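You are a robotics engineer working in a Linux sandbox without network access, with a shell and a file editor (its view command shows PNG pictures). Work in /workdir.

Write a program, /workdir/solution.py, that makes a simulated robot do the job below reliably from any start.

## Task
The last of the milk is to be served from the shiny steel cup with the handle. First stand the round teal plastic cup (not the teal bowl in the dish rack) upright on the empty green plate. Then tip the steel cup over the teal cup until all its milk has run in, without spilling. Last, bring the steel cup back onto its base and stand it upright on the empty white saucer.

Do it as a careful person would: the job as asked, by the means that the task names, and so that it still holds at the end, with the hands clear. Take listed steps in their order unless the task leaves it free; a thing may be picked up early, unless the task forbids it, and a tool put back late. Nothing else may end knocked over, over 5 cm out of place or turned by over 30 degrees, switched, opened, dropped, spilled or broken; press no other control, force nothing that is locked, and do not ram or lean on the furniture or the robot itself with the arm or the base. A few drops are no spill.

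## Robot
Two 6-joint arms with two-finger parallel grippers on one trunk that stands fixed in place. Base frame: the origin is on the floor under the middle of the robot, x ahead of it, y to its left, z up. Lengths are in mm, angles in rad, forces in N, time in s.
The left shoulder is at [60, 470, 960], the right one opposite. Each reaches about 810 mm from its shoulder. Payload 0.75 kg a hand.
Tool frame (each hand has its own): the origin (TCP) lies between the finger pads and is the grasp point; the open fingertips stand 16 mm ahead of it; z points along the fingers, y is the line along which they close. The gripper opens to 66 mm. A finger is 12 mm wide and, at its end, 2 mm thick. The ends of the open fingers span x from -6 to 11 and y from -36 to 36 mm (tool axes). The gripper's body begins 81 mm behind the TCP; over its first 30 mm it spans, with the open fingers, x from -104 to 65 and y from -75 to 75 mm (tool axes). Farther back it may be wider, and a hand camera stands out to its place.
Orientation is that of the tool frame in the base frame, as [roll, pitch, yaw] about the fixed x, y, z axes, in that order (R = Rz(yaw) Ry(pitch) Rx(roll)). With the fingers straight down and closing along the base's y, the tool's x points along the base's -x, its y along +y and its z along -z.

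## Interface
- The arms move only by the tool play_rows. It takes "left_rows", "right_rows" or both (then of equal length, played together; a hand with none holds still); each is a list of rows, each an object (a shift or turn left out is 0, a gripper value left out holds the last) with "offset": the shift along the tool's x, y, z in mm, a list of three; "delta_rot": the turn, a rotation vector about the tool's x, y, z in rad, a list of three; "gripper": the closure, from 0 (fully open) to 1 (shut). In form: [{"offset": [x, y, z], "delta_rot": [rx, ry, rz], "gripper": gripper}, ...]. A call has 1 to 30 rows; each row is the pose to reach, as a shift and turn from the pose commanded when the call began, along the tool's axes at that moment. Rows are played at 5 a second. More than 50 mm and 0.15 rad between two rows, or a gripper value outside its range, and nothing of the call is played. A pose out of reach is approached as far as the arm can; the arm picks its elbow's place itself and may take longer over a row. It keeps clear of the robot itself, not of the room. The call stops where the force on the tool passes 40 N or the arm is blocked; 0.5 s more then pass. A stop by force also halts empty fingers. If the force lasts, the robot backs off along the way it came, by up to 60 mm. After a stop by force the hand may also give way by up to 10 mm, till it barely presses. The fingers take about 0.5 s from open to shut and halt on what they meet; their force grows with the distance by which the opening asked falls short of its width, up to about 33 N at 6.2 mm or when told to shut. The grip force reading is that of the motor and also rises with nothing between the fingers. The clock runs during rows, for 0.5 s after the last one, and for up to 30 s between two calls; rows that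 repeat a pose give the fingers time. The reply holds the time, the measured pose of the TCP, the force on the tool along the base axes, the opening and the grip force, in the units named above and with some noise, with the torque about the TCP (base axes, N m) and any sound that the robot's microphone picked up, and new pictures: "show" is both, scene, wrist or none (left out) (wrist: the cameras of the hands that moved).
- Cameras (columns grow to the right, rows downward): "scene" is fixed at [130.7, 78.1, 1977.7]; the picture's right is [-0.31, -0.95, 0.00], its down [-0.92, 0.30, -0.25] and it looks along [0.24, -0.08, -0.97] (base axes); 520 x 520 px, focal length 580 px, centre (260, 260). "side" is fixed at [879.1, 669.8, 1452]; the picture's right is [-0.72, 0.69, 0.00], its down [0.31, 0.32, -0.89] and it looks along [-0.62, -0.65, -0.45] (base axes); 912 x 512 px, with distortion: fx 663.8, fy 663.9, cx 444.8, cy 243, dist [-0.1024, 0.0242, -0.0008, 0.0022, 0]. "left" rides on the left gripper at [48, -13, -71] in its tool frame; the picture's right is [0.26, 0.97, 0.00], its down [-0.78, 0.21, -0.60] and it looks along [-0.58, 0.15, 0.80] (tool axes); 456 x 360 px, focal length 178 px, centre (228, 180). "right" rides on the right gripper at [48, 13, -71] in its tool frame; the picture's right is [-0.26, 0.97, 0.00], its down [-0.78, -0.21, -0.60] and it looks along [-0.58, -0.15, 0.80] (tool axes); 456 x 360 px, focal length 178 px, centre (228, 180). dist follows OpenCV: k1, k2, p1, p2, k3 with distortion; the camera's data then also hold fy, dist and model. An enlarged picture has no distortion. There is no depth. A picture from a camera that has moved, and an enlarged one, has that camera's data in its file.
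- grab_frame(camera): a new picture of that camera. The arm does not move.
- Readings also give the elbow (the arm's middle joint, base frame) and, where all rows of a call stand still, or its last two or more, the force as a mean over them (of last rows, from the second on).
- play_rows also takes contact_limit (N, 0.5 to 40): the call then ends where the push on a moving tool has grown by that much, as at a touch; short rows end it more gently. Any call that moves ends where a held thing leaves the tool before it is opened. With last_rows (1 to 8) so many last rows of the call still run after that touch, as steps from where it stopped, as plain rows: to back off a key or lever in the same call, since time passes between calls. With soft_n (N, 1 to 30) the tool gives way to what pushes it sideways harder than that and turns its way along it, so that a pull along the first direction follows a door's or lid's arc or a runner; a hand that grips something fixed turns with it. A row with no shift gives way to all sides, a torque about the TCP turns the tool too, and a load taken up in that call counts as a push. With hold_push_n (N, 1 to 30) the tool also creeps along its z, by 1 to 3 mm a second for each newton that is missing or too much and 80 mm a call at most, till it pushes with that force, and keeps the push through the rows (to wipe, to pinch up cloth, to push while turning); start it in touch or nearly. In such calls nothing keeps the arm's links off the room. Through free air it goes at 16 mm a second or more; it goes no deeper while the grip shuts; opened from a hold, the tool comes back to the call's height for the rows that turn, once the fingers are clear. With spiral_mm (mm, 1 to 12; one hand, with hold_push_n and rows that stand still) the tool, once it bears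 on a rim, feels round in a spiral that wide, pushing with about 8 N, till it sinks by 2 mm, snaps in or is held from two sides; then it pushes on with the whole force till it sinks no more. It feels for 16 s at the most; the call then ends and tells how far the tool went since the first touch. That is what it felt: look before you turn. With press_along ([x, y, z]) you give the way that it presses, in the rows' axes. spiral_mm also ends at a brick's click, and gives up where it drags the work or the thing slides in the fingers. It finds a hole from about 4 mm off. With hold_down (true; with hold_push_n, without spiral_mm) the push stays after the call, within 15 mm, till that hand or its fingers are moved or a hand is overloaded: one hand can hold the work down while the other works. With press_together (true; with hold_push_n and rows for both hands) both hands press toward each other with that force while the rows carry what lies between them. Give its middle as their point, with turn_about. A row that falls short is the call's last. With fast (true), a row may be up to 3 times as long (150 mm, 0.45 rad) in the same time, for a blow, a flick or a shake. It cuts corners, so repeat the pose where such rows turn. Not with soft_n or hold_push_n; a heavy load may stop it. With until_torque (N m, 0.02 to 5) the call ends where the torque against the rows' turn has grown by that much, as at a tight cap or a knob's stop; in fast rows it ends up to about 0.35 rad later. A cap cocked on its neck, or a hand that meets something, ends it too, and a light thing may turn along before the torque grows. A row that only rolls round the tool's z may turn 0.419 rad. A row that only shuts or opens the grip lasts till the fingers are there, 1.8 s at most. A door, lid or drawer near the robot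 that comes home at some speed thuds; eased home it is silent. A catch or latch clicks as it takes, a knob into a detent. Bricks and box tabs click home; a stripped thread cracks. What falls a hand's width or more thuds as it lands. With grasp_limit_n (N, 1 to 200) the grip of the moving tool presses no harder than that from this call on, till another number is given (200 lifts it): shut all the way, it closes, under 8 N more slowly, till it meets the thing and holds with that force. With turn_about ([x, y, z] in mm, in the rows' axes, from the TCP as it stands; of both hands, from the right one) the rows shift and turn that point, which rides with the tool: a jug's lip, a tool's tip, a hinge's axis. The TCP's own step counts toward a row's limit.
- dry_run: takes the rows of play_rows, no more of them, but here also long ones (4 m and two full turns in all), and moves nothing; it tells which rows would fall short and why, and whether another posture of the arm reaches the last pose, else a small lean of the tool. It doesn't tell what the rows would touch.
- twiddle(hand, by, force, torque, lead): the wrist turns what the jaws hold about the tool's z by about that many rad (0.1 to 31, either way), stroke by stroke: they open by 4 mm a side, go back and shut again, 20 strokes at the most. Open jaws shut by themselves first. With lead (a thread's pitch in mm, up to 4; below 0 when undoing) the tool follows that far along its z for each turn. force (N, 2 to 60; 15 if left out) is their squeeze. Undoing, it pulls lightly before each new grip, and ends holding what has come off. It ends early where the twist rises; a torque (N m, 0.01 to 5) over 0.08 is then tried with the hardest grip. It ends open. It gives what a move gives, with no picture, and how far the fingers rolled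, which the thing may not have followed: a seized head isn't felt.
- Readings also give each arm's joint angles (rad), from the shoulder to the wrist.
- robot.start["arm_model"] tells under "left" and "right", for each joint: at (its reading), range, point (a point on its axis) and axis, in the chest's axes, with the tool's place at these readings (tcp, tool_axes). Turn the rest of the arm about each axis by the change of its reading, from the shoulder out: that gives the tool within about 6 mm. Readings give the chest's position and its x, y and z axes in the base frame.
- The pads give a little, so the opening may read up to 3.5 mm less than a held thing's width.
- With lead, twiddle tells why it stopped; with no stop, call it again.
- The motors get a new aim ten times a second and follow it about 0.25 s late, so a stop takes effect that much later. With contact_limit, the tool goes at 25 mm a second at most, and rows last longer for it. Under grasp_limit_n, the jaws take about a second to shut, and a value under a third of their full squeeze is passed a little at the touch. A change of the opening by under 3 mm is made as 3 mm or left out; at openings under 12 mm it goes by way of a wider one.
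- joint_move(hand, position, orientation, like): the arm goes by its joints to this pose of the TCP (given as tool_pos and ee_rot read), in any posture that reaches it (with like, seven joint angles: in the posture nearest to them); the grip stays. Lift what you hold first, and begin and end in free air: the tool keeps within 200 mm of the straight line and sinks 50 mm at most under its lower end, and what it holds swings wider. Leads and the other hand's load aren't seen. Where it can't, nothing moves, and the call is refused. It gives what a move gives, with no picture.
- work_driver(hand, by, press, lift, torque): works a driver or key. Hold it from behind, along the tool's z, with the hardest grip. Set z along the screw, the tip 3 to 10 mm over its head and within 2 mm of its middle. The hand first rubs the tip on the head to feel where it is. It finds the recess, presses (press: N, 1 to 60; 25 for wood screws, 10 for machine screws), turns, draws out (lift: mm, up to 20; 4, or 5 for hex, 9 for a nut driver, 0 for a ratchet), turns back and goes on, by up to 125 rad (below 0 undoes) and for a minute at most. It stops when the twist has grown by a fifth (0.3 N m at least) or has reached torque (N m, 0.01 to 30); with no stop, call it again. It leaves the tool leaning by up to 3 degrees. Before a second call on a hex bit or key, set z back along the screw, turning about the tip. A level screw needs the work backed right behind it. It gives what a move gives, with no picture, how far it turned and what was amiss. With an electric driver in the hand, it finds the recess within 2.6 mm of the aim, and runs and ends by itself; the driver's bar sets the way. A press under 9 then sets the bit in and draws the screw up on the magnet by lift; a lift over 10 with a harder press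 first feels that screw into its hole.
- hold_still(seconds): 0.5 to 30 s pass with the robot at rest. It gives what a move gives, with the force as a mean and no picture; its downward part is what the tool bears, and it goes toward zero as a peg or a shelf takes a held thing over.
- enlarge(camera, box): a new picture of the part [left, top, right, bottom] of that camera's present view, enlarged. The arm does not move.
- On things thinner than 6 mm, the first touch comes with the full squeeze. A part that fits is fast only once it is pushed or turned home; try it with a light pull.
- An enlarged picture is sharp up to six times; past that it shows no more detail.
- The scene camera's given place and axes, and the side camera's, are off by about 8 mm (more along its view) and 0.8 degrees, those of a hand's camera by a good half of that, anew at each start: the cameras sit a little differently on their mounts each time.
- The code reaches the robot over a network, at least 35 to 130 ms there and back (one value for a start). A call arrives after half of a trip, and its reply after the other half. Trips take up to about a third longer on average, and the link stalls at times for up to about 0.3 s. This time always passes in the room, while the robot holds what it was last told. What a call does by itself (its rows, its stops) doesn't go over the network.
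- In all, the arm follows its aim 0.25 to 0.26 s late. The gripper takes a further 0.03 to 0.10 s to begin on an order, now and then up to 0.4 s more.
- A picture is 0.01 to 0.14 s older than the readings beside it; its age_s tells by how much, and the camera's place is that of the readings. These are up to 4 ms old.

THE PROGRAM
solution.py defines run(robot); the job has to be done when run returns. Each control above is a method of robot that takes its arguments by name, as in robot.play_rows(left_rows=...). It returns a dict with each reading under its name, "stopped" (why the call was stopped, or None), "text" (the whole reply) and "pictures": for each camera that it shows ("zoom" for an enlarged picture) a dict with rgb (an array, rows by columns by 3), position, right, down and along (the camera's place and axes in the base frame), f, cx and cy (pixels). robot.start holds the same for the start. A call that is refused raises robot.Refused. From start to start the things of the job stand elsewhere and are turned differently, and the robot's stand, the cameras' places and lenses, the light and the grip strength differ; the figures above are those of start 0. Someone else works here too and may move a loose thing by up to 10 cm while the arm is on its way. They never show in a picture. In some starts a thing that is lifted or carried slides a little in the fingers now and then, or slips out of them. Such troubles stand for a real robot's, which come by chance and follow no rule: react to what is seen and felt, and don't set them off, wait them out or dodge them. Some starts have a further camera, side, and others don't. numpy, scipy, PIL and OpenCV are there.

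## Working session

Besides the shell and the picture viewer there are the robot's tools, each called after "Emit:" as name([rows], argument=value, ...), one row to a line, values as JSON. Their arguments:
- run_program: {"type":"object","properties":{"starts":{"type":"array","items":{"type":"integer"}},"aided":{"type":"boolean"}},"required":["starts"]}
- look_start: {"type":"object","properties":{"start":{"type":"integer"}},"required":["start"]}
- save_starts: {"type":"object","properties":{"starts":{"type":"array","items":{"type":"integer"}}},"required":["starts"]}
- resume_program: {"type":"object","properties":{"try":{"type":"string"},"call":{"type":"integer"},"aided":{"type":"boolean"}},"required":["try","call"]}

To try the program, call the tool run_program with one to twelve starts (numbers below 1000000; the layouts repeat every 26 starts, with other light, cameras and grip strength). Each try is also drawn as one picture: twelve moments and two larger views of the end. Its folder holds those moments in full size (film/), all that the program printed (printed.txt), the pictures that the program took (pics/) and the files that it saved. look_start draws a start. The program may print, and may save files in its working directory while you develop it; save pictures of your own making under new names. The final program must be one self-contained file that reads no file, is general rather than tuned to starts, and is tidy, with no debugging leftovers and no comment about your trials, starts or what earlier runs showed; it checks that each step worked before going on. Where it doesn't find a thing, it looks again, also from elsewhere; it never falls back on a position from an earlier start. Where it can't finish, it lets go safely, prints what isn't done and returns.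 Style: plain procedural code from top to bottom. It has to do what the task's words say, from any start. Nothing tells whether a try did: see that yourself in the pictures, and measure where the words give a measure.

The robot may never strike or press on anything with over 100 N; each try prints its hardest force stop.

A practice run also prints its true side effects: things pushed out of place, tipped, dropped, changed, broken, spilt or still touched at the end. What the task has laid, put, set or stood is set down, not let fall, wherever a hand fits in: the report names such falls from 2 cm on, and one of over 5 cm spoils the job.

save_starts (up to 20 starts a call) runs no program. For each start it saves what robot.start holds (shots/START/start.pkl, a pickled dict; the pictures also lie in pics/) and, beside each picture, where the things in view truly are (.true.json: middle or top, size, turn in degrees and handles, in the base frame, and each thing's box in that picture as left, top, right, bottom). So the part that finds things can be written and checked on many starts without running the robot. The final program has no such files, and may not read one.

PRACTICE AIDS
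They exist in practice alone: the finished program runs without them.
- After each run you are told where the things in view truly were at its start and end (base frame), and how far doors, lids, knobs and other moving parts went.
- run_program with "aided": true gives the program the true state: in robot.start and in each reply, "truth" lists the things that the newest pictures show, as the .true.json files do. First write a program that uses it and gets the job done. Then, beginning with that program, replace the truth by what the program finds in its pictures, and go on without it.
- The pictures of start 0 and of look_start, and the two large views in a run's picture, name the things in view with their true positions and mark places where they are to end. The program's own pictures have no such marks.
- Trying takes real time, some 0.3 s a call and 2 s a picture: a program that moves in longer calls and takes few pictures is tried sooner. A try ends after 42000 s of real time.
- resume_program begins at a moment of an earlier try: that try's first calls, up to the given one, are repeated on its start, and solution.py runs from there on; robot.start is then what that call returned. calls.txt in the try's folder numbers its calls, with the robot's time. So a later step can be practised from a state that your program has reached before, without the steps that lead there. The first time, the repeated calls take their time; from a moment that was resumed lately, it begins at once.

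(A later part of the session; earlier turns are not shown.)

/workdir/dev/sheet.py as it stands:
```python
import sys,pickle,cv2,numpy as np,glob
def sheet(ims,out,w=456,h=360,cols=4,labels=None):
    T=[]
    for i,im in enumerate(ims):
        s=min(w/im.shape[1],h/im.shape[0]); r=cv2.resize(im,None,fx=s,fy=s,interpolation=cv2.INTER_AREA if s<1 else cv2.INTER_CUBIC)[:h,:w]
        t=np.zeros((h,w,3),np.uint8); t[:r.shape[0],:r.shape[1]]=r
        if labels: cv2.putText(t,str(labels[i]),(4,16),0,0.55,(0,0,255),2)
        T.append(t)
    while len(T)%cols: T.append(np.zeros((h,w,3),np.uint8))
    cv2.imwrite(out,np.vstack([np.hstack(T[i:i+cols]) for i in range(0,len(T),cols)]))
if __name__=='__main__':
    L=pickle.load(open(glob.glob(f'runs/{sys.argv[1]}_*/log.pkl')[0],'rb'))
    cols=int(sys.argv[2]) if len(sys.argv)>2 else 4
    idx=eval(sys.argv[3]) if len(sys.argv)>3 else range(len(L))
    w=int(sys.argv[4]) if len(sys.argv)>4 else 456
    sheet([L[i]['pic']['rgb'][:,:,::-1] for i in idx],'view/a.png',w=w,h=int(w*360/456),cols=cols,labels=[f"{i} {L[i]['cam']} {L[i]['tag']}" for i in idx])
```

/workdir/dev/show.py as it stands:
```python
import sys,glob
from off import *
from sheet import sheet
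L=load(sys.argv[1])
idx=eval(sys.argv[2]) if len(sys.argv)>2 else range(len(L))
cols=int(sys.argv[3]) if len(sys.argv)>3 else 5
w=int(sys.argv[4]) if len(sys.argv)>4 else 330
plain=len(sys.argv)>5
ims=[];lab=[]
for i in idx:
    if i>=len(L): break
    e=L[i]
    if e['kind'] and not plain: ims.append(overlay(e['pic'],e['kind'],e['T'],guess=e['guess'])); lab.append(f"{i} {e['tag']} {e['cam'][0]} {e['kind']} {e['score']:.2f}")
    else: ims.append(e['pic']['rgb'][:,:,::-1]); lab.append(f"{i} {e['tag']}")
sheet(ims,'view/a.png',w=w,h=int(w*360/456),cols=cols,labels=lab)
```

Emit:
run_program(starts=[0,2,11,12,18,3], aided=true)

```text
start 0: the program ran to its end; ended at 249 s after 205 calls; force stops 0; side effects: none; picture: runs/024_start0/film.png
truly, at the start (base frame, mm): plastic cup middle [509.0, -271.0, 925.0], turned 111.0 degrees; bread plate middle [345.0, -33.0, 911.0], turned 155.0 degrees; milk pot middle [567.0, 137.0, 942.0], turned -159.0 degrees; saucer middle [391.0, 285.0, 911.0], turned -105.0 degrees; wiping cloth middle [564.0, 350.0, 901.0], its own corners [[516.0, 451.0, 901.0], [514.0, 253.0, 901.0], [519.0, 250.0, 903.0], [517.0, 449.0, 904.0]], 53% lying open; strawberry middle [625.0, 514.0, 917.0], turned -91.0 degrees; fruit dish middle [640.0, 510.0, 921.0], turned -90.0 degrees; strawberry middle [657.0, 510.0, 920.0], turned -90.0 degrees; pestle middle [620.0, 680.0, 970.0], turned -90.0 degrees; milk jug middle [657.0, 340.0, 960.0], turned 0.0 degrees
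truly, at the end (base frame, mm): plastic cup middle [347.0, -35.0, 934.0], turned 146.0 degrees; bread plate middle [345.0, -33.0, 911.0], turned 155.0 degrees; milk pot middle [383.0, 301.0, 951.0], turned -62.0 degrees; saucer middle [391.0, 285.0, 911.0], turned -105.0 degrees; wiping cloth middle [564.0, 350.0, 901.0], its own corners [[516.0, 451.0, 901.0], [514.0, 253.0, 901.0], [519.0, 250.0, 903.0], [517.0, 449.0, 904.0]], 53% lying open; strawberry middle [625.0, 514.0, 917.0], turned -91.0 degrees; fruit dish middle [640.0, 510.0, 921.0], turned -90.0 degrees; strawberry middle [657.0, 510.0, 920.0], turned -90.0 degrees; pestle middle [620.0, 680.0, 970.0], turned -90.0 degrees; milk jug middle [657.0, 340.0, 960.0], turned 0.0 degrees
truly, parts that move: blender dial turns from 0 (shut) to 120 (open) degrees: 0 at the start, 0 to 0 on the way, 0 at the end
Trying again, because the teal cup is not where it was
Done: the milk is in the teal cup on the green plate, and the steel cup stands on the saucer.

start 2: the program ran to its end; ended at 892 s after 749 calls; force stops 0; side effects: milk pot tipped; spilled 52 ml or g; something was spilt; picture: runs/024_start2/film.png
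truly, at the start (base frame, mm): plastic cup middle [613.0, -105.0, 925.0], turned 4.0 degrees; bread plate middle [434.0, -158.0, 911.0], turned 86.0 degrees; milk pot middle [582.0, 72.0, 942.0], turned 153.0 degrees; saucer middle [335.0, 157.0, 911.0], turned -21.0 degrees; wiping cloth middle [564.0, 350.0, 901.0], its own corners [[516.0, 451.0, 901.0], [514.0, 253.0, 901.0], [519.0, 250.0, 903.0], [517.0, 449.0, 904.0]], 53% lying open; strawberry middle [625.0, 514.0, 917.0], turned -91.0 degrees; fruit dish middle [640.0, 510.0, 921.0], turned -90.0 degrees; strawberry middle [657.0, 510.0, 920.0], turned -90.0 degrees; pestle middle [620.0, 680.0, 970.0], turned -90.0 degrees; milk jug middle [657.0, 340.0, 960.0], turned 0.0 degrees
truly, at the end (base frame, mm): plastic cup middle [439.0, -159.0, 934.0], turned 24.0 degrees; bread plate middle [434.0, -159.0, 911.0], turned 85.0 degrees; milk pot middle [498.0, -50.0, 931.0], turned 147.0 degrees; saucer middle [335.0, 157.0, 911.0], turned -21.0 degrees; wiping cloth middle [564.0, 350.0, 901.0], its own corners [[516.0, 451.0, 901.0], [514.0, 253.0, 901.0], [519.0, 250.0, 903.0], [517.0, 449.0, 904.0]], 53% lying open; strawberry middle [625.0, 514.0, 917.0], turned -91.0 degrees; fruit dish middle [640.0, 510.0, 921.0], turned -90.0 degrees; strawberry middle [657.0, 510.0, 920.0], turned -90.0 degrees; pestle middle [620.0, 680.0, 970.0], turned -90.0 degrees; milk jug middle [657.0, 340.0, 960.0], turned 0.0 degrees
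truly, parts that move: blender dial turns from 0 (shut) to 120 (open) degrees: 0 at the start, 0 to 0 on the way, 0 at the end
Trying again, because the left arm was stopped: stopped in row 4 (left hand): the held thing left the tool; the commanded pose is now the measured one
Trying again, because the steel cup is not where it was
Trying again, because the steel cup is not to be seen standing on the counter
Trying again, because the steel cup is not to be seen standing on the counter
Trying again, because the steel cup is not to be seen standing on the counter
Trying again, because the steel cup is not to be seen standing on the counter
Trying again, because the steel cup is not where it was
Trying again, because the steel cup is not where it was
Trying again, because the steel cup is not to be seen standing on the counter
Trying again, because the steel cup is not to be seen standing on the counter
Trying again, because the steel cup is not to be seen standing on the counter
Trying again, because the steel cup is not to be seen standing on the counter
Trying again, because the steel cup is not where it was
Not done: the milk is not poured; the steel cup does not stand on the saucer

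start 11: the program ran to its end; ended at 672 s after 566 calls; force stops 5, the hardest at 40 N; side effects: milk pot tipped; spilled 48 ml or g; something was spilt; picture: runs/024_start11/film.png
truly, at the start (base frame, mm): plastic cup middle [568.0, -280.0, 925.0], turned 28.0 degrees; bread plate middle [347.0, -73.0, 911.0], turned 88.0 degrees; milk pot middle [615.0, 14.0, 942.0], turned 56.0 degrees; saucer middle [349.0, 195.0, 911.0], turned -6.0 degrees; wiping cloth middle [564.0, 350.0, 901.0], its own corners [[516.0, 451.0, 901.0], [514.0, 253.0, 901.0], [519.0, 250.0, 903.0], [517.0, 449.0, 904.0]], 53% lying open; strawberry middle [625.0, 514.0, 917.0], turned -91.0 degrees; fruit dish middle [640.0, 510.0, 921.0], turned -90.0 degrees; pestle middle [620.0, 680.0, 970.0], turned -90.0 degrees
truly, at the end (base frame, mm): plastic cup middle [346.0, -78.0, 934.0], turned 57.0 degrees; bread plate middle [345.0, -73.0, 911.0], turned 87.0 degrees; milk pot middle [472.0, -76.0, 932.0], turned 45.0 degrees; saucer middle [349.0, 195.0, 911.0], turned -6.0 degrees; wiping cloth middle [564.0, 350.0, 901.0], its own corners [[516.0, 451.0, 901.0], [514.0, 253.0, 901.0], [519.0, 250.0, 903.0], [517.0, 449.0, 904.0]], 53% lying open; strawberry middle [625.0, 514.0, 917.0], turned -91.0 degrees; fruit dish middle [640.0, 510.0, 921.0], turned -90.0 degrees; strawberry middle [657.0, 510.0, 920.0], turned -90.0 degrees; milk jug middle [657.0, 340.0, 960.0], turned 0.0 degrees
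truly, parts that move: blender dial turns from 0 (shut) to 120 (open) degrees: 0 at the start, 0 to 0 on the way, 0 at the end
Trying again, because the left arm was stopped: stopped in row 5 (left hand): the force on the tool passed its limit at 40 N (the readings are from after the stop); the commanded pose is now the measured one
Trying again, because the left arm was stopped: stopped in row 5 (left hand): the force on the tool passed its limit at 40 N (the readings are from after the stop); the commanded pose is now the measured one
Trying again, because the left arm was stopped: stopped in row 5 (left hand): the force on the tool passed its limit at 40 N (the readings are from after the stop); the commanded pose is now the measured one
Trying again, because the left arm was stopped: stopped in row 5 (left hand): the force on the tool passed its limit at 40 N (the readings are from after the stop); the commanded pose is now the measured one
Trying again, because the left arm was stopped: stopped in row 5 (left hand): the force on the tool passed its limit at 40 N (the readings are from after the stop); the commanded pose is now the measured one
Trying again, because the steel cup is not to be seen standing on the counter
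Trying again, because the steel cup is not to be seen standing on the counter
Trying again, because the steel cup is not to be seen standing on the counter
Trying again, because the steel cup is not to be seen standing on the counter
Trying again, because the steel cup is not to be seen standing on the counter
Trying again, because the steel cup is not to be seen standing on the counter
Trying again, because the steel cup is not to be seen standing on the counter
Trying again, because the steel cup is not to be seen standing on the counter
Not done: the milk is not poured; the steel cup does not stand on the saucer

start 12: the program ran to its end; ended at 333 s after 262 calls; force stops 11, the hardest at 40 N; side effects: none; picture: runs/024_start12/film.png
truly, at the start (base frame, mm): plastic cup middle [598.0, -138.0, 925.0], turned -163.0 degrees; bread plate middle [354.0, -82.0, 911.0], turned 108.0 degrees; milk pot middle [513.0, 103.0, 942.0], turned 162.0 degrees; saucer middle [307.0, 143.0, 911.0], turned -10.0 degrees; wiping cloth middle [564.0, 300.0, 901.0], its own corners [[516.0, 401.0, 901.0], [514.0, 203.0, 901.0], [519.0, 200.0, 903.0], [517.0, 399.0, 904.0]], 53% lying open; strawberry middle [625.0, 464.0, 917.0], turned -91.0 degrees; pestle middle [620.0, 630.0, 970.0], turned -90.0 degrees; fruit dish middle [640.0, 460.0, 921.0], turned -90.0 degrees; strawberry middle [657.0, 460.0, 920.0], turned -90.0 degrees
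truly, at the end (base frame, mm): plastic cup middle [356.0, -79.0, 934.0], turned -130.0 degrees; bread plate middle [354.0, -82.0, 911.0], turned 108.0 degrees; milk pot middle [315.0, 132.0, 951.0], turned 117.0 degrees; saucer middle [307.0, 143.0, 911.0], turned -9.0 degrees; wiping cloth middle [564.0, 300.0, 901.0], its own corners [[516.0, 401.0, 901.0], [514.0, 203.0, 901.0], [519.0, 200.0, 903.0], [517.0, 399.0, 904.0]], 53% lying open; strawberry middle [625.0, 464.0, 917.0], turned -91.0 degrees; pestle middle [620.0, 630.0, 970.0], turned -90.0 degrees; fruit dish middle [640.0, 460.0, 921.0], turned -90.0 degrees; strawberry middle [657.0, 460.0, 920.0], turned -90.0 degrees
truly, parts that move: cutlery unit top drawer slides from 0 (shut) to 576 (open) mm: 0 at the start, 0 to 0 on the way, 0 at the end; blender dial turns from 0 (shut) to 120 (open) degrees: 0 at the start, 0 to 0 on the way, 0 at the end
Trying again, because the right arm was stopped: stopped in row 5 (right hand): the force on the tool passed its limit at 40 N (the readings are from after the stop); the commanded pose is now the measured one
Trying again, because the right arm was stopped: stopped in row 4 (right hand): the force on the tool passed its limit at 40 N (the readings are from after the stop); the commanded pose is now the measured one
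Trying again, because the right arm was stopped: stopped in row 5 (right hand): the force on the tool passed its limit at 40 N (the readings are from after the stop); the commanded pose is now the measured one
Trying again, because the right arm was stopped: stopped in row 5 (right hand): the force on the tool passed its limit at 40 N (the readings are from after the stop); the commanded pose is now the measured one
Trying again, because the right arm was stopped: stopped in row 5 (right hand): the force on the tool passed its limit at 40 N (the readings are from after the stop); the commanded pose is now the measured one
Trying again, because the right arm was stopped: stopped in row 5 (right hand): the force on the tool passed its limit at 40 N (the readings are from after the stop); the commanded pose is now the measured one
Trying again, because the right arm was stopped: stopped in row 5 (right hand): the force on the tool passed its limit at 40 N (the readings are from after the stop); the commanded pose is now the measured one
Trying again, because the right arm was stopped: stopped in row 4 (right hand): the force on the tool passed its limit at 40 N (the readings are from after the stop); the commanded pose is now the measured one
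Trying again, because the right arm was stopped: stopped in row 5 (right hand): the force on the tool passed its limit at 40 N (the readings are from after the stop); the commanded pose is now the measured one
Trying again, because the right arm was stopped: stopped in row 5 (right hand): the force on the tool passed its limit at 40 N (the readings are from after the stop); the commanded pose is now the measured one
Trying again, because the right arm was stopped: stopped in row 4 (right hand): the force on the tool passed its limit at 40 N (the readings are from after the stop); the commanded pose is now the measured one
Not done: the last look at the result is missing

start 18: the program ran to its end; ended at 186 s after 141 calls; force stops 0; side effects: none; picture: runs/024_start18/film.png
truly, at the start (base frame, mm): plastic cup middle [597.0, -234.0, 925.0], turned -13.0 degrees; bread plate middle [371.0, -68.0, 911.0], turned -12.0 degrees; milk pot middle [607.0, 130.0, 942.0], turned 41.0 degrees; saucer middle [368.0, 294.0, 911.0], turned 12.0 degrees
truly, at the end (base frame, mm): plastic cup middle [372.0, -69.0, 934.0], turned 18.0 degrees; bread plate middle [371.0, -68.0, 911.0], turned -12.0 degrees; milk pot middle [353.0, 290.0, 951.0], turned -2.0 degrees; saucer middle [368.0, 294.0, 911.0], turned 13.0 degrees; wiping cloth middle [564.0, 350.0, 901.0], its own corners [[516.0, 451.0, 901.0], [514.0, 252.0, 901.0], [519.0, 250.0, 903.0], [517.0, 449.0, 904.0]], 53% lying open; strawberry middle [625.0, 513.0, 917.0], turned -91.0 degrees; fruit dish middle [640.0, 510.0, 921.0], turned -90.0 degrees; strawberry middle [657.0, 510.0, 920.0], turned -90.0 degrees; pestle middle [620.0, 680.0, 970.0], turned -90.0 degrees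; milk jug middle [657.0, 340.0, 960.0], turned 0.0 degrees
truly, parts that move: blender dial turns from 0 (shut) to 120 (open) degrees: 0 at the start, 0 to 0 on the way, 0 at the end
Done: the milk is in the teal cup on the green plate, and the steel cup stands on the saucer.

start 3: the program ran to its end; ended at 284 s after 225 calls; force stops 0; side effects: none; picture: runs/024_start3/film.png
truly, at the start (base frame, mm): plastic cup middle [664.0, -324.0, 925.0], turned -130.0 degrees; bread plate middle [353.0, -323.0, 911.0], turned 126.0 degrees; milk pot middle [606.0, -157.0, 942.0], turned -61.0 degrees; saucer middle [410.0, 61.0, 911.0], turned -174.0 degrees; pestle middle [620.0, 480.0, 970.0], turned -90.0 degrees; dried chilli middle [560.0, 630.0, 906.0], turned -90.0 degrees; balm tin middle [445.0, -184.0, 1589.0], turned -90.0 degrees; dried chilli middle [595.0, 629.0, 904.0], turned -80.0 degrees; balm tin middle [485.0, -233.0, 1589.0], turned -90.0 degrees
truly, at the end (base frame, mm): plastic cup middle [354.0, -321.0, 934.0], turned -120.0 degrees; bread plate middle [353.0, -323.0, 911.0], turned 126.0 degrees; milk pot middle [395.0, 61.0, 951.0], turned 14.0 degrees; saucer middle [410.0, 61.0, 911.0], turned -174.0 degrees; pestle middle [620.0, 480.0, 970.0], turned -90.0 degrees; dried chilli middle [560.0, 630.0, 906.0], turned -90.0 degrees; dried chilli middle [595.0, 629.0, 904.0], turned -80.0 degrees; strawberry middle [625.0, 314.0, 917.0], turned -91.0 degrees; fruit dish middle [640.0, 310.0, 921.0], turned -90.0 degrees
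truly, parts that move: blender dial turns from 0 (shut) to 120 (open) degrees: 0 at the start, 0 to 0 on the way, 0 at the end
Done: the milk is in the teal cup on the green plate, and the steel cup stands on the saucer.
```

```bash
cd /workdir; grep -n "" runs/024_start2/out.txt | awk 'NR<=175' | cut -c1-220 | sed -n 85,175p
```

```text
85:[  77.3 c67]   #23 find scene plate 0.99 [ 448.4 -144.6  889.7] yaw 0 lean [ 0.8 -0.4] moved [  3.    2.8 -10.3] true [ 434. -158.] foot 900.0 yaw 86 tilt 0
86:[  77.3 c68]   #24 find scene saucer 0.92 [347.9 169.6 897.2] yaw 0 lean [ 0.3 -0.2] moved [ 0.8  3.8 -2.8] true [335. 157.] foot 900.0 yaw -21 tilt 0
87:[  77.3 c69]   #25 find scene cup 0.95 [ 450.4 -147.8  912.4] yaw -171 lean [-0.2  0.1] moved [11.7 21.   2.4] true [ 439. -158.] foot 909.0 yaw 25 tilt 0
88:[  77.3 c70]   #26 find scene pot 0.69 [589.4 106.1 867.1] yaw -26 lean [ 0.7 -0.1] moved [ 12.6  15.9 -32.9] true [566.   80.2] foot 900.0 yaw -27 tilt 0
89:[  77.3 c70] take left pot side=0 q=[-30.6  38.9  55.9 -33.   56.1  31.8]
90:[  77.3 c70] overlook 
91:[  83.5 c71]      left 17 [ 498.2  115.9 1090.9] F [-14.9  13.8  -8.1] o 65.9 q [39.6 24.9 53.2 -1.8 75.3  3.3]
92:[  83.5 c72]   #27 closer_look left pot 0.75 [578.6  70.7 900.5] yaw -29 lean [-0.1 -1.7] moved [  1.9 -19.6   0.5] true [566.   80.2] foot 900.0 yaw -27 tilt 0
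93:[  86.0 c73]      left 7 [ 569.6   64.7 1052. ] F [-21.4  11.8  -6.6] o 65.9 q [ 30.1  49.2  23.3  29.2  77.7 -22.1]
94:[  86.0 c74]   #28 closer_look left pot 0.61 [575.1  72.1 904.7] yaw -28 lean [ 1.8 -2.5] moved [-3.5  1.4  4.3] true [566.   80.2] foot 900.0 yaw -27 tilt 0
95:[  87.5 c75]      left 2 [ 571.2   63.8 1044.6] F [-13.4   7.2  -6.4] o 30.1 q [ 30.   49.6  23.8  29.6  77.1 -23. ]
96:[  88.8 c76]      left 3 [ 558.3   53.  1031.7] F [ 27.9 -17.1   5.2] o 30.1 q [ 32.6  41.4  41.7  27.3  64.9 -26.3]
97:[  89.8 c77]      left 2 [ 558.    54.1 1022.1] F [-0.7 -1.   4.1] o 30.1 q [ 32.6  41.4  43.3  27.3  64.1 -26.4]
98:[  89.8 c78]   #29 closer_look left pot 0.68 [571.9  75.1 901.1] yaw -28 lean [ 1.6 -2.2] moved [-3.2  3.  -3.6] true [566.   80.2] foot 900.0 yaw -27 tilt 0
99:[  90.9 c79]      left 1 [ 558.    57.7 1017.1] F [ 26.2 -18.2   4.9] o 30.1 q [ 32.2  40.8  45.5  28.   63.  -27.1]
100:[  90.9 c80]   #30 closer_look left pot 0.71 [572.   75.  900.2] yaw -28 lean [ 0.9 -3.1] moved [ 0.1 -0.1 -0.9] true [566.   80.2] foot 900.0 yaw -27 tilt 0
101:[  92.6 c81]      left 4 [551.   55.5 992.6] F [ 23.5 -14.9   1.9] o 30.1 q [ 32.7  38.4  54.9  30.3  55.5 -31.6]
102:[  94.0 c82]      left 4 [548.7  53.  983.1] F [14.3 -9.2  3.1] o 30.1 q [ 32.9  38.3  57.2  31.7  53.4 -33.6]
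103:[  95.3 c83]      left 2 [549.5  53.4 983.1] F [16.1 -8.   4.2] o 7.0 q [ 33.   38.2  57.4  31.4  53.  -33.1]
104:[  95.3 c84]   #31 peek taken true [570.4  73.6] foot 900.0 yaw -36 tilt 2 | held [567.4  73.7 898.8] yaw -28 lean [ 0. -0.]
105:[  95.3 c84]   -> opening 7.0 level -1.2 grasp off [-1.9 -0.6 -1.6]
106:[  95.3 c84] carry [491.2 118.4 930.8] yaw -38 lean [0. 0.]
107:[  97.1 c85]      left 5 [542.3  58.2 997. ] F [  3.7  -2.  -12.4] o 5.1 q [ 33.   36.8  56.5  29.9  56.4 -30.4]
108:[  98.8 c86]      left 5 [ 533.3   63.8 1028.6] F [  7.8  -4.4 -10.2] o 4.8 q [ 33.   33.5  56.3  28.8  59.2 -28.5]
109:[ 100.6 c87]    !! stopped in row 4 (left hand): the held thing left the tool; the commanded pose is now the measured one ['stopped in row 4 (left hand): the held thing left the tool; the commanded pose is now the me
110:[ 100.6 c87]      left 5 [ 525.8   68.2 1061.9] F [-6.5  4.1 -4.2] o 0.0 q [ 33.   30.6  55.3  28.4  61.5 -27.4]
111:[ 100.6 c87] PRINT Trying again, because the left arm was stopped: stopped in row 4 (left hand): the held thing left the tool; the commanded pose is now the measured one
112:[ 100.6 c87] clear_hands 
113:[ 101.7 c88]      left 2 [ 525.8   68.2 1062.1] F [-5.4  2.5 -3.4] o 0.0 q [ 33.   30.6  55.3  28.4  61.5 -27.4]
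114:[ 101.7 c89]   #32 peek letgo true [498. -50.] foot 862.0 yaw -33 tilt 101 | held [543.4  88.5 977.7] yaw -28 lean [0.  0.2]
115:[ 101.7 c89] let_go [543.4  88.5 977.7] yaw -28 lean [0.  0.2]
116:[ 103.1 c90]      left 2 [ 525.9   68.2 1062.2] F [-5.5  3.4 -3.1] o 32.0 q [ 33.   30.6  55.3  28.4  61.5 -27.4]
117:[ 105.8 c91]      left 10 [ 520.1   88.3 1151.4] F [ 1.2 -2.  -7.5] o 32.0 q [ 31.4  31.8  35.8  26.   77.9 -20.1]
118:[ 107.0 c92]      left 2 [ 519.1   89.1 1154.7] F [ 1.6 -2.7 -3.2] o 65.9 q [ 31.4  31.5  35.8  26.   78.  -20.1]
119:[ 111.5 c93]      left 19 [ 298.2  467.9 1157.7] F [ 8.2 -1.5  7.5] o 65.9 q [ -0.2 -33.8 104.1   0.9  88.3  -0.2]
120:[ 111.5 c94]   #33 find scene plate 0.87 [ 448.  -146.2  891.1] yaw 0 lean [ 0.5 -0. ] moved [ 2.6  1.  -8.9] true [ 434. -159.] foot 900.0 yaw 85 tilt 0
121:[ 111.5 c95]   #34 find scene saucer 0.92 [347.9 169.6 897.1] yaw 0 lean [ 0.3 -0.2] moved [ 0.8  3.8 -2.9] true [335. 157.] foot 900.0 yaw -21 tilt 0
122:[ 111.5 c96]   #35 find scene cup 0.95 [ 452.7 -147.9  904.9] yaw -111 lean [-0.3 -0. ] moved [ 0.8 -1.5 -5.1] true [ 439. -159.] foot 909.0 yaw 24 tilt 0
123:[ 111.5 c97]   #36 find scene pot 0.16 [555.9  99.6 881.4] yaw -26 lean [0.1 0.6] moved [-20.9   9.3 -18.6] true [498. -50.] foot 862.0 yaw -33 tilt 101
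124:[ 111.5 c99]   #37 search scene pot 0.00 [324.1 158.4 918.5] yaw -0 lean [0.2 0.4] moved [-3.4 -6.  18.5] true [498. -50.] foot 862.0 yaw -33 tilt 101
125:[ 111.5 c100]   #38 search scene pot 0.16 [ 574.7 -333.6  899.5] yaw -1 lean [-0.2 -0.2] moved [ 0.7 -1.6 -0.5] true [498. -50.] foot 862.0 yaw -33 tilt 101
126:[ 111.5 c101]   #39 search scene pot 0.00 [369.6 162.1 891.7] yaw 1 lean [-0.8 -0.1] moved [ 6.7  6.6 -8.3] true [498. -50.] foot 862.0 yaw -33 tilt 101
127:[ 111.5 c102]   #40 search scene pot 0.15 [ 514.  -270.   891.9] yaw -0 lean [-0.1  0.6] moved [ 2.  -0.  -8.1] true [498. -50.] foot 862.0 yaw -33 tilt 101
128:[ 111.5 c102] overlook 
129:[ 118.2 c103]      left 15 [ 466.4  138.  1124.3] F [-13.1  11.4  -9.3] o 65.9 q [40.  17.3 58.2 -2.  78.3  3.8]
130:[ 118.2 c105]   #41 search left pot 0.00 [ 799.9 -111.1  920.5] yaw -0 lean [ 1.1 -0.3] moved [14.1 -0.8 -1.5] true [498. -50.] foot 862.0 yaw -33 tilt 101
131:[ 118.2 c106]   #42 search left pot 0.25 [508.8 -55.9 877.5] yaw -85 lean [-1.   0.1] moved [  0.  -14.1  -0.5] true [498. -50.] foot 862.0 yaw -33 tilt 101
132:[ 118.2 c107]   #43 search left pot 0.00 [477.4 -66.6 870.2] yaw -0 lean [-1.9  0.4] moved [  0.6 -10.9  -7.8] true [498. -50.] foot 862.0 yaw -33 tilt 101
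133:[ 118.2 c108]   #44 search left pot 0.35 [783.9 -56.5 924.3] yaw 57 lean [-0.3  2.2] moved [-2.  22.5  2.3] true [498. -50.] foot 862.0 yaw -33 tilt 101
134:[ 124.0 c109]      left 15 [ 300.1  468.2 1157.7] F [ 8.8 -1.4  6.8] o 65.9 q [  0.1 -33.6 104.1   0.5  87.8  -0.5]
135:[ 124.0 c109] overlook 
136:[ 127.9 c110]      left 16 [ 488.   143.4 1122.1] F [-15.   11.8  -9.6] o 65.9 q [38.  20.3 54.3 -1.7 79.   3.9]
137:[ 127.9 c112]   #45 search left pot 0.28 [808.9  31.7 918.1] yaw 60 lean [2.1 7.6] moved [  1.7 -15.1  -3.9] true [498. -50.] foot 862.0 yaw -33 tilt 101
138:[ 127.9 c113]   #46 search left pot 0.36 [825.4   5.2 912.6] yaw 69 lean [0.6 4.7] moved [17.3 -2.2 -9.4] true [498. -50.] foot 862.0 yaw -33 tilt 101
139:[ 127.9 c114]   #47 search left pot 0.35 [ 793.5 -102.9  923.7] yaw 64 lean [1.  0.7] moved [  3.7 -24.1   1.7] true [498. -50.] foot 862.0 yaw -33 tilt 101
140:[ 127.9 c115]   #48 search left pot 0.32 [789.  -60.5 927.3] yaw 69 lean [0.6 0.7] moved [ -4.  -12.8   5.3] true [498. -50.] foot 862.0 yaw -33 tilt 101
141:[ 133.6 c116]      left 16 [ 300.6  469.5 1159.9] F [ 8.6 -2.1  6.4] o 65.9 q [ -0.5 -33.1 103.2   0.7  88.7  -0.7]
142:[ 133.6 c116] overlook 
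143:[ 137.5 c117]      right 16 [ 507.9 -218.4 1129.5] F [-18.  -12.1 -13.5] o 65.9 q [29.6 20.3 51.  -0.8 88.4  2.9]
144:[ 137.5 c119]   #49 search right pot 0.27 [ 789.9 -159.6  905.3] yaw -77 lean [-0.4  2.3] moved [-10.4   2.    5.3] true [498. -50.] foot 862.0 yaw -33 tilt 101
145:[ 137.5 c120]   #50 search right pot 0.00 [ 728.4 -235.5  871.6] yaw -1 lean [-0.8  1.2] moved [-1.3  0.1 -6.4] true [498. -50.] foot 862.0 yaw -33 tilt 101
146:[ 137.5 c121]   #51 search right pot 0.00 [540.2 -45.  867.9] yaw -1 lean [-0.6  0.2] moved [  2.2   9.  -10.1] true [498. -50.] foot 862.0 yaw -33 tilt 101
147:[ 137.5 c122]   #52 search right pot 0.00 [801.1 -63.9 903. ] yaw -1 lean [0.3 1.6] moved [-7.1  6.3  3. ] true [498. -50.] foot 862.0 yaw -33 tilt 101
148:[ 143.2 c123]      right 16 [ 296.3 -469.1 1157.8] F [ 8.6  1.3 10.1] o 65.9 q [ -0.4 -33.9 104.1   0.7  88.7  -0.7]
149:[ 143.2 c123] overlook 
150:[ 146.7 c124]      left 14 [ 288.   256.5 1139. ] F [-5.   7.  -8.3] o 65.9 q [ 45.3 -21.3  99.1  -3.4  81.    7.6]
151:[ 146.7 c126]   #53 search left pot 0.00 [433.9  28.2 873.1] yaw -0 lean [-0.2  0.1] moved [-12.2 -17.8  -4.9] true [498. -50.] foot 862.0 yaw -33 tilt 101
152:[ 146.7 c127]   #54 search left pot 0.00 [417.   59.1 920.8] yaw -0 lean [-3.3 -0.6] moved [ 7.2 -9.4 -1.2] true [498. -50.] foot 862.0 yaw -33 tilt 101
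153:[ 146.7 c128]   #55 search left pot 0.00 [322.8 149.2 888.5] yaw -0 lean [-1.3 -1.2] moved [  2.8  -6.8 -11.5] true [498. -50.] foot 862.0 yaw -33 tilt 101
154:[ 146.7 c129]   #56 search left pot 0.29 [293.5 182.2 924.9] yaw -130 lean [-2.6 -0.7] moved [-0.5  0.2  2.9] true [498. -50.] foot 862.0 yaw -33 tilt 101
155:[ 152.1 c130]      left 14 [ 300.5  466.9 1157.9] F [ 8.8 -1.5  7.5] o 65.9 q [  0.5 -33.1 103.5   0.3  88.5   0. ]
156:[ 152.1 c130] overlook 
157:[ 155.6 c131]      right 14 [ 292.9 -260.8 1139.9] F [-6.5 -7.9 -8.5] o 65.9 q [ 43.7 -20.9  98.5  -2.8  81.5   6. ]
158:[ 155.6 c133]   #57 search right pot 0.00 [ 412.7 -146.6  890.4] yaw 142 lean [-1.4 -2.4] moved [ 22.8 -13.3  12.4] true [498. -50.] foot 862.0 yaw -33 tilt 101
159:[ 155.6 c134]   #58 search right pot 0.19 [557.  -69.  907.5] yaw -1 lean [1.5 1.5] moved [ 16.1   2.3 -14.5] true [498. -50.] foot 862.0 yaw -33 tilt 101
160:[ 155.6 c135]   #59 search right pot 0.20 [ 453.5 -278.8  877. ] yaw 0 lean [ 1.4 -0.7] moved [-0.1 -9.6 -1. ] true [498. -50.] foot 862.0 yaw -33 tilt 101
161:[ 155.6 c136]   #60 search right pot 0.16 [ 408.7 -289.9  912. ] yaw -0 lean [1.5 0.4] moved [-9.3  8.1 12. ] true [498. -50.] foot 862.0 yaw -33 tilt 101
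162:[ 160.4 c137]      right 13 [ 299.9 -466.8 1158.7] F [10.2  1.7  7.6] o 65.9 q [  0.  -33.2 103.4   0.9  88.7  -0.7]
163:[ 160.4 c137] overlook 
164:[ 164.7 c138]      left 18 [ 567.1  182.5 1111.7] F [-17.8  11.4 -10.2] o 65.9 q [30.3 26.5 48.2 -2.4 73.2  4. ]
165:[ 164.7 c140]   #61 search left pot 0.21 [721.9 343.4 879.6] yaw 75 lean [ 0.9 -1. ] moved [5.9 1.4 1.6] true [498. -50.] foot 862.0 yaw -33 tilt 101
166:[ 164.7 c141]   #62 search left pot 0.30 [806.4  43.2 922.4] yaw 63 lean [-0.8  2.4] moved [  2.9 -20.9   0.4] true [498. -50.] foot 862.0 yaw -33 tilt 101
167:[ 164.7 c142]   #63 search left pot 0.36 [778.4  -7.  930.9] yaw 58 lean [-1.3 -0.1] moved [-15.9  -8.9   8.9] true [498. -50.] foot 862.0 yaw -33 tilt 101
168:[ 164.7 c143]   #64 search left pot 0.18 [757.5 274.  887.6] yaw -64 lean [2.7 1.4] moved [-17.    0.5   9.6] true [498. -50.] foot 862.0 yaw -33 tilt 101
169:[ 170.9 c144]      left 18 [ 300.9  471.6 1159.1] F [ 7.6 -1.2  3.9] o 65.9 q [ -1.1 -33.4 103.7   0.8  88.   -1.2]
170:[ 170.9 c144] overlook 
171:[ 175.0 c145]      right 17 [ 584.  -308.3 1126.9] F [-20.9  -7.5 -11.5] o 65.9 q [17.9 23.4 48.3 -2.  81.7  3.2]
172:[ 175.0 c147]   #65 search right pot 0.00 [ 633.6 -491.5  892.9] yaw -0 lean [ 0.  -1.7] moved [ 3.6 -1.5 -7.1] true [498. -50.] foot 862.0 yaw -33 tilt 101
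173:[ 175.0 c148]   #66 search right pot 0.00 [ 738.  -499.8  884.5] yaw -2 lean [ 0.7 -0.6] moved [ 14.  -11.8 -15.5] true [498. -50.] foot 862.0 yaw -33 tilt 101
174:[ 175.0 c149]   #67 search right pot 0.00 [ 815.  -250.7  901.4] yaw -1 lean [ 0.3 -2.3] moved [3.7 7.7 1.4] true [498. -50.] foot 862.0 yaw -33 tilt 101
175:[ 175.0 c150]   #68 search right pot 0.46 [ 616.1 -484.9  909.9] yaw -27 lean [-1.7  1.7] moved [ 10.1 -14.9 -12.1] true [498. -50.] foot 862.0 yaw -33 tilt 101
```

View /workdir/runs/024_start2/film.png

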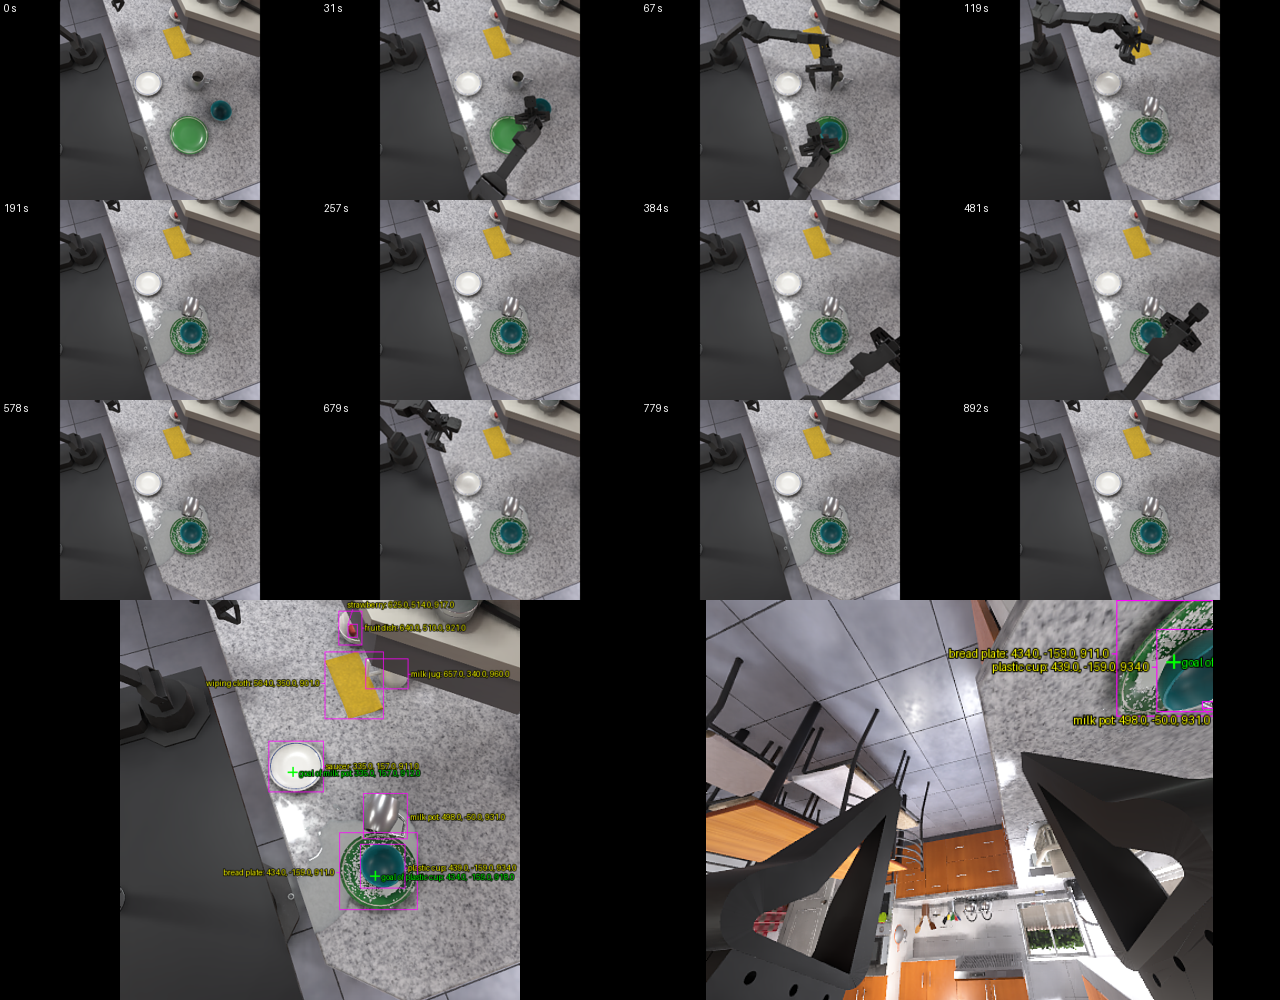

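```bash
cd /workdir; export OMP_NUM_THREADS=1; python3 dev/show.py 024_start2 "range(27,33)" 3 500; ls runs/024_start2 runs/024_start2/pics | head -30; grep -n "take\|opening\|!!\|carry\|PRINT\|peek" runs/024_start11/out.txt | cut -c1-200 | head -70
```

```text
runs/024_start2:
calls.txt
film
film.png
log.pkl
out.txt
pics
printed.txt
solution.py

runs/024_start2/pics:
000_left.json
000_left.png
000_right.json
000_right.png
000_scene.json
000_scene.png
000_side.json
000_side.png
002_zoom.json
002_zoom.png
004_zoom.json
004_zoom.png
007_zoom.json
007_zoom.png
009_zoom.json
009_zoom.png
010_scene.json
010_scene.png
011_zoom.json
14:[   9.7 c16] take right cup side=0 q=[ 28.4  31.4  67.9 -12.9  66.9   6.7]
28:[  29.6 c29]   #8 peek taken true [ 567. -283.] foot 900.0 yaw 25 tilt 0 | held [ 568.8 -280.1  902.9] yaw -6 lean [0. 0.]
29:[  29.6 c29]   -> opening 3.2 level 2.9 grasp off [ 0.9 -1.3  2.5]
31:[  29.6 c29] carry [355.3 -81.7 954.9] yaw 27 lean [0. 0.]
34:[  37.3 c32]   #9 peek carried true [357. -86.] foot 930.0 yaw 59 tilt 6 | held [356.4 -83.3 957.6] yaw 27 lean [ 0.  -0.8]
35:[  37.3 c32]   -> [356.4 -83.3 957.6] yaw 27 lean [ 0.  -0.8] opening 3.0
55:[  50.3 c45]   #14 peek letgo true [344. -76.] foot 903.0 yaw 58 tilt 11 | held [342.2 -64.2 921.8] yaw 28 lean [ 1.1 -0.8]
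60:[  55.7 c49]   #15 peek put  | held 
69:[  65.7 c56] take left pot side=-1 q=[-48.3  53.2  43.4  35.9  31.1 -34.5]
84:[  83.0 c70]   #25 peek taken true [624.5  27.3] foot 900.0 yaw -122 tilt 0 | held [621.9  27.6 901.4] yaw -123 lean [0. 0.]
85:[  83.0 c70]   -> opening 9.0 level 1.4 grasp off [0.4 1.7 0.4]
87:[  83.0 c70] carry [ 334.   -83.7 1000.4] yaw 172 lean [0. 0.]
89:[  86.4 c72]    !! stopped in row 5 (left hand): the force on the tool passed its limit at 40 N (the readings are from after the stop); the commanded pose is now the measured one ['stopped in row 5
91:[  86.4 c72] PRINT Trying again, because the left arm was stopped: stopped in row 5 (left hand): the force on the tool passed its limit at 40 N (the readings are from after the stop); the commanded
94:[  87.4 c73] carry [594.8  44.9 933.4] yaw 177 lean [0. 0.]
96:[  91.3 c75]    !! stopped in row 5 (left hand): the force on the tool passed its limit at 40 N (the readings are from after the stop); the commanded pose is now the measured one ['stopped in row 5
98:[  91.3 c75] PRINT Trying again, because the left arm was stopped: stopped in row 5 (left hand): the force on the tool passed its limit at 40 N (the readings are from after the stop); the commanded
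101:[  92.3 c76] carry [589.2  14.8 933.4] yaw -171 lean [0. 0.]
103:[  96.3 c78]    !! stopped in row 5 (left hand): the force on the tool passed its limit at 40 N (the readings are from after the stop); the commanded pose is now the measured one ['stopped in row 
105:[  96.3 c78] PRINT Trying again, because the left arm was stopped: stopped in row 5 (left hand): the force on the tool passed its limit at 40 N (the readings are from after the stop); the commande
108:[  97.3 c79] carry [589.2  14.8 933.4] yaw -171 lean [0. 0.]
110:[ 101.2 c81]    !! stopped in row 5 (left hand): the force on the tool passed its limit at 40 N (the readings are from after the stop); the commanded pose is now the measured one ['stopped in row 
112:[ 101.2 c81] PRINT Trying again, because the left arm was stopped: stopped in row 5 (left hand): the force on the tool passed its limit at 40 N (the readings are from after the stop); the commande
115:[ 102.2 c82] carry [594.8  44.9 933.4] yaw -159 lean [0. 0.]
129:[ 127.2 c96]    !! stopped in row 5 (left hand): the force on the tool passed its limit at 40 N (the readings are from after the stop); the commanded pose is now the measured one ['stopped in row 
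131:[ 127.2 c96] PRINT Trying again, because the left arm was stopped: stopped in row 5 (left hand): the force on the tool passed its limit at 40 N (the readings are from after the stop); the commande
134:[ 128.2 c98]   #26 peek letgo true [535.  14.] foot 888.0 yaw 131 tilt 62 | held [595.2  39.6 957. ] yaw -159 lean [-2.  -1.5]
197:[ 204.4 c160] PRINT Trying again, because the steel cup is not to be seen standing on the counter
256:[ 271.8 c218] PRINT Trying again, because the steel cup is not to be seen standing on the counter
315:[ 339.1 c276] PRINT Trying again, because the steel cup is not to be seen standing on the counter
374:[ 405.4 c334] PRINT Trying again, because the steel cup is not to be seen standing on the counter
433:[ 472.0 c392] PRINT Trying again, because the steel cup is not to be seen standing on the counter
492:[ 538.9 c450] PRINT Trying again, because the steel cup is not to be seen standing on the counter
551:[ 605.3 c508] PRINT Trying again, because the steel cup is not to be seen standing on the counter
610:[ 671.8 c566] PRINT Trying again, because the steel cup is not to be seen standing on the counter
612:[ 671.8 c566] PRINT Not done: the milk is not poured; the steel cup does not stand on the saucer
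```

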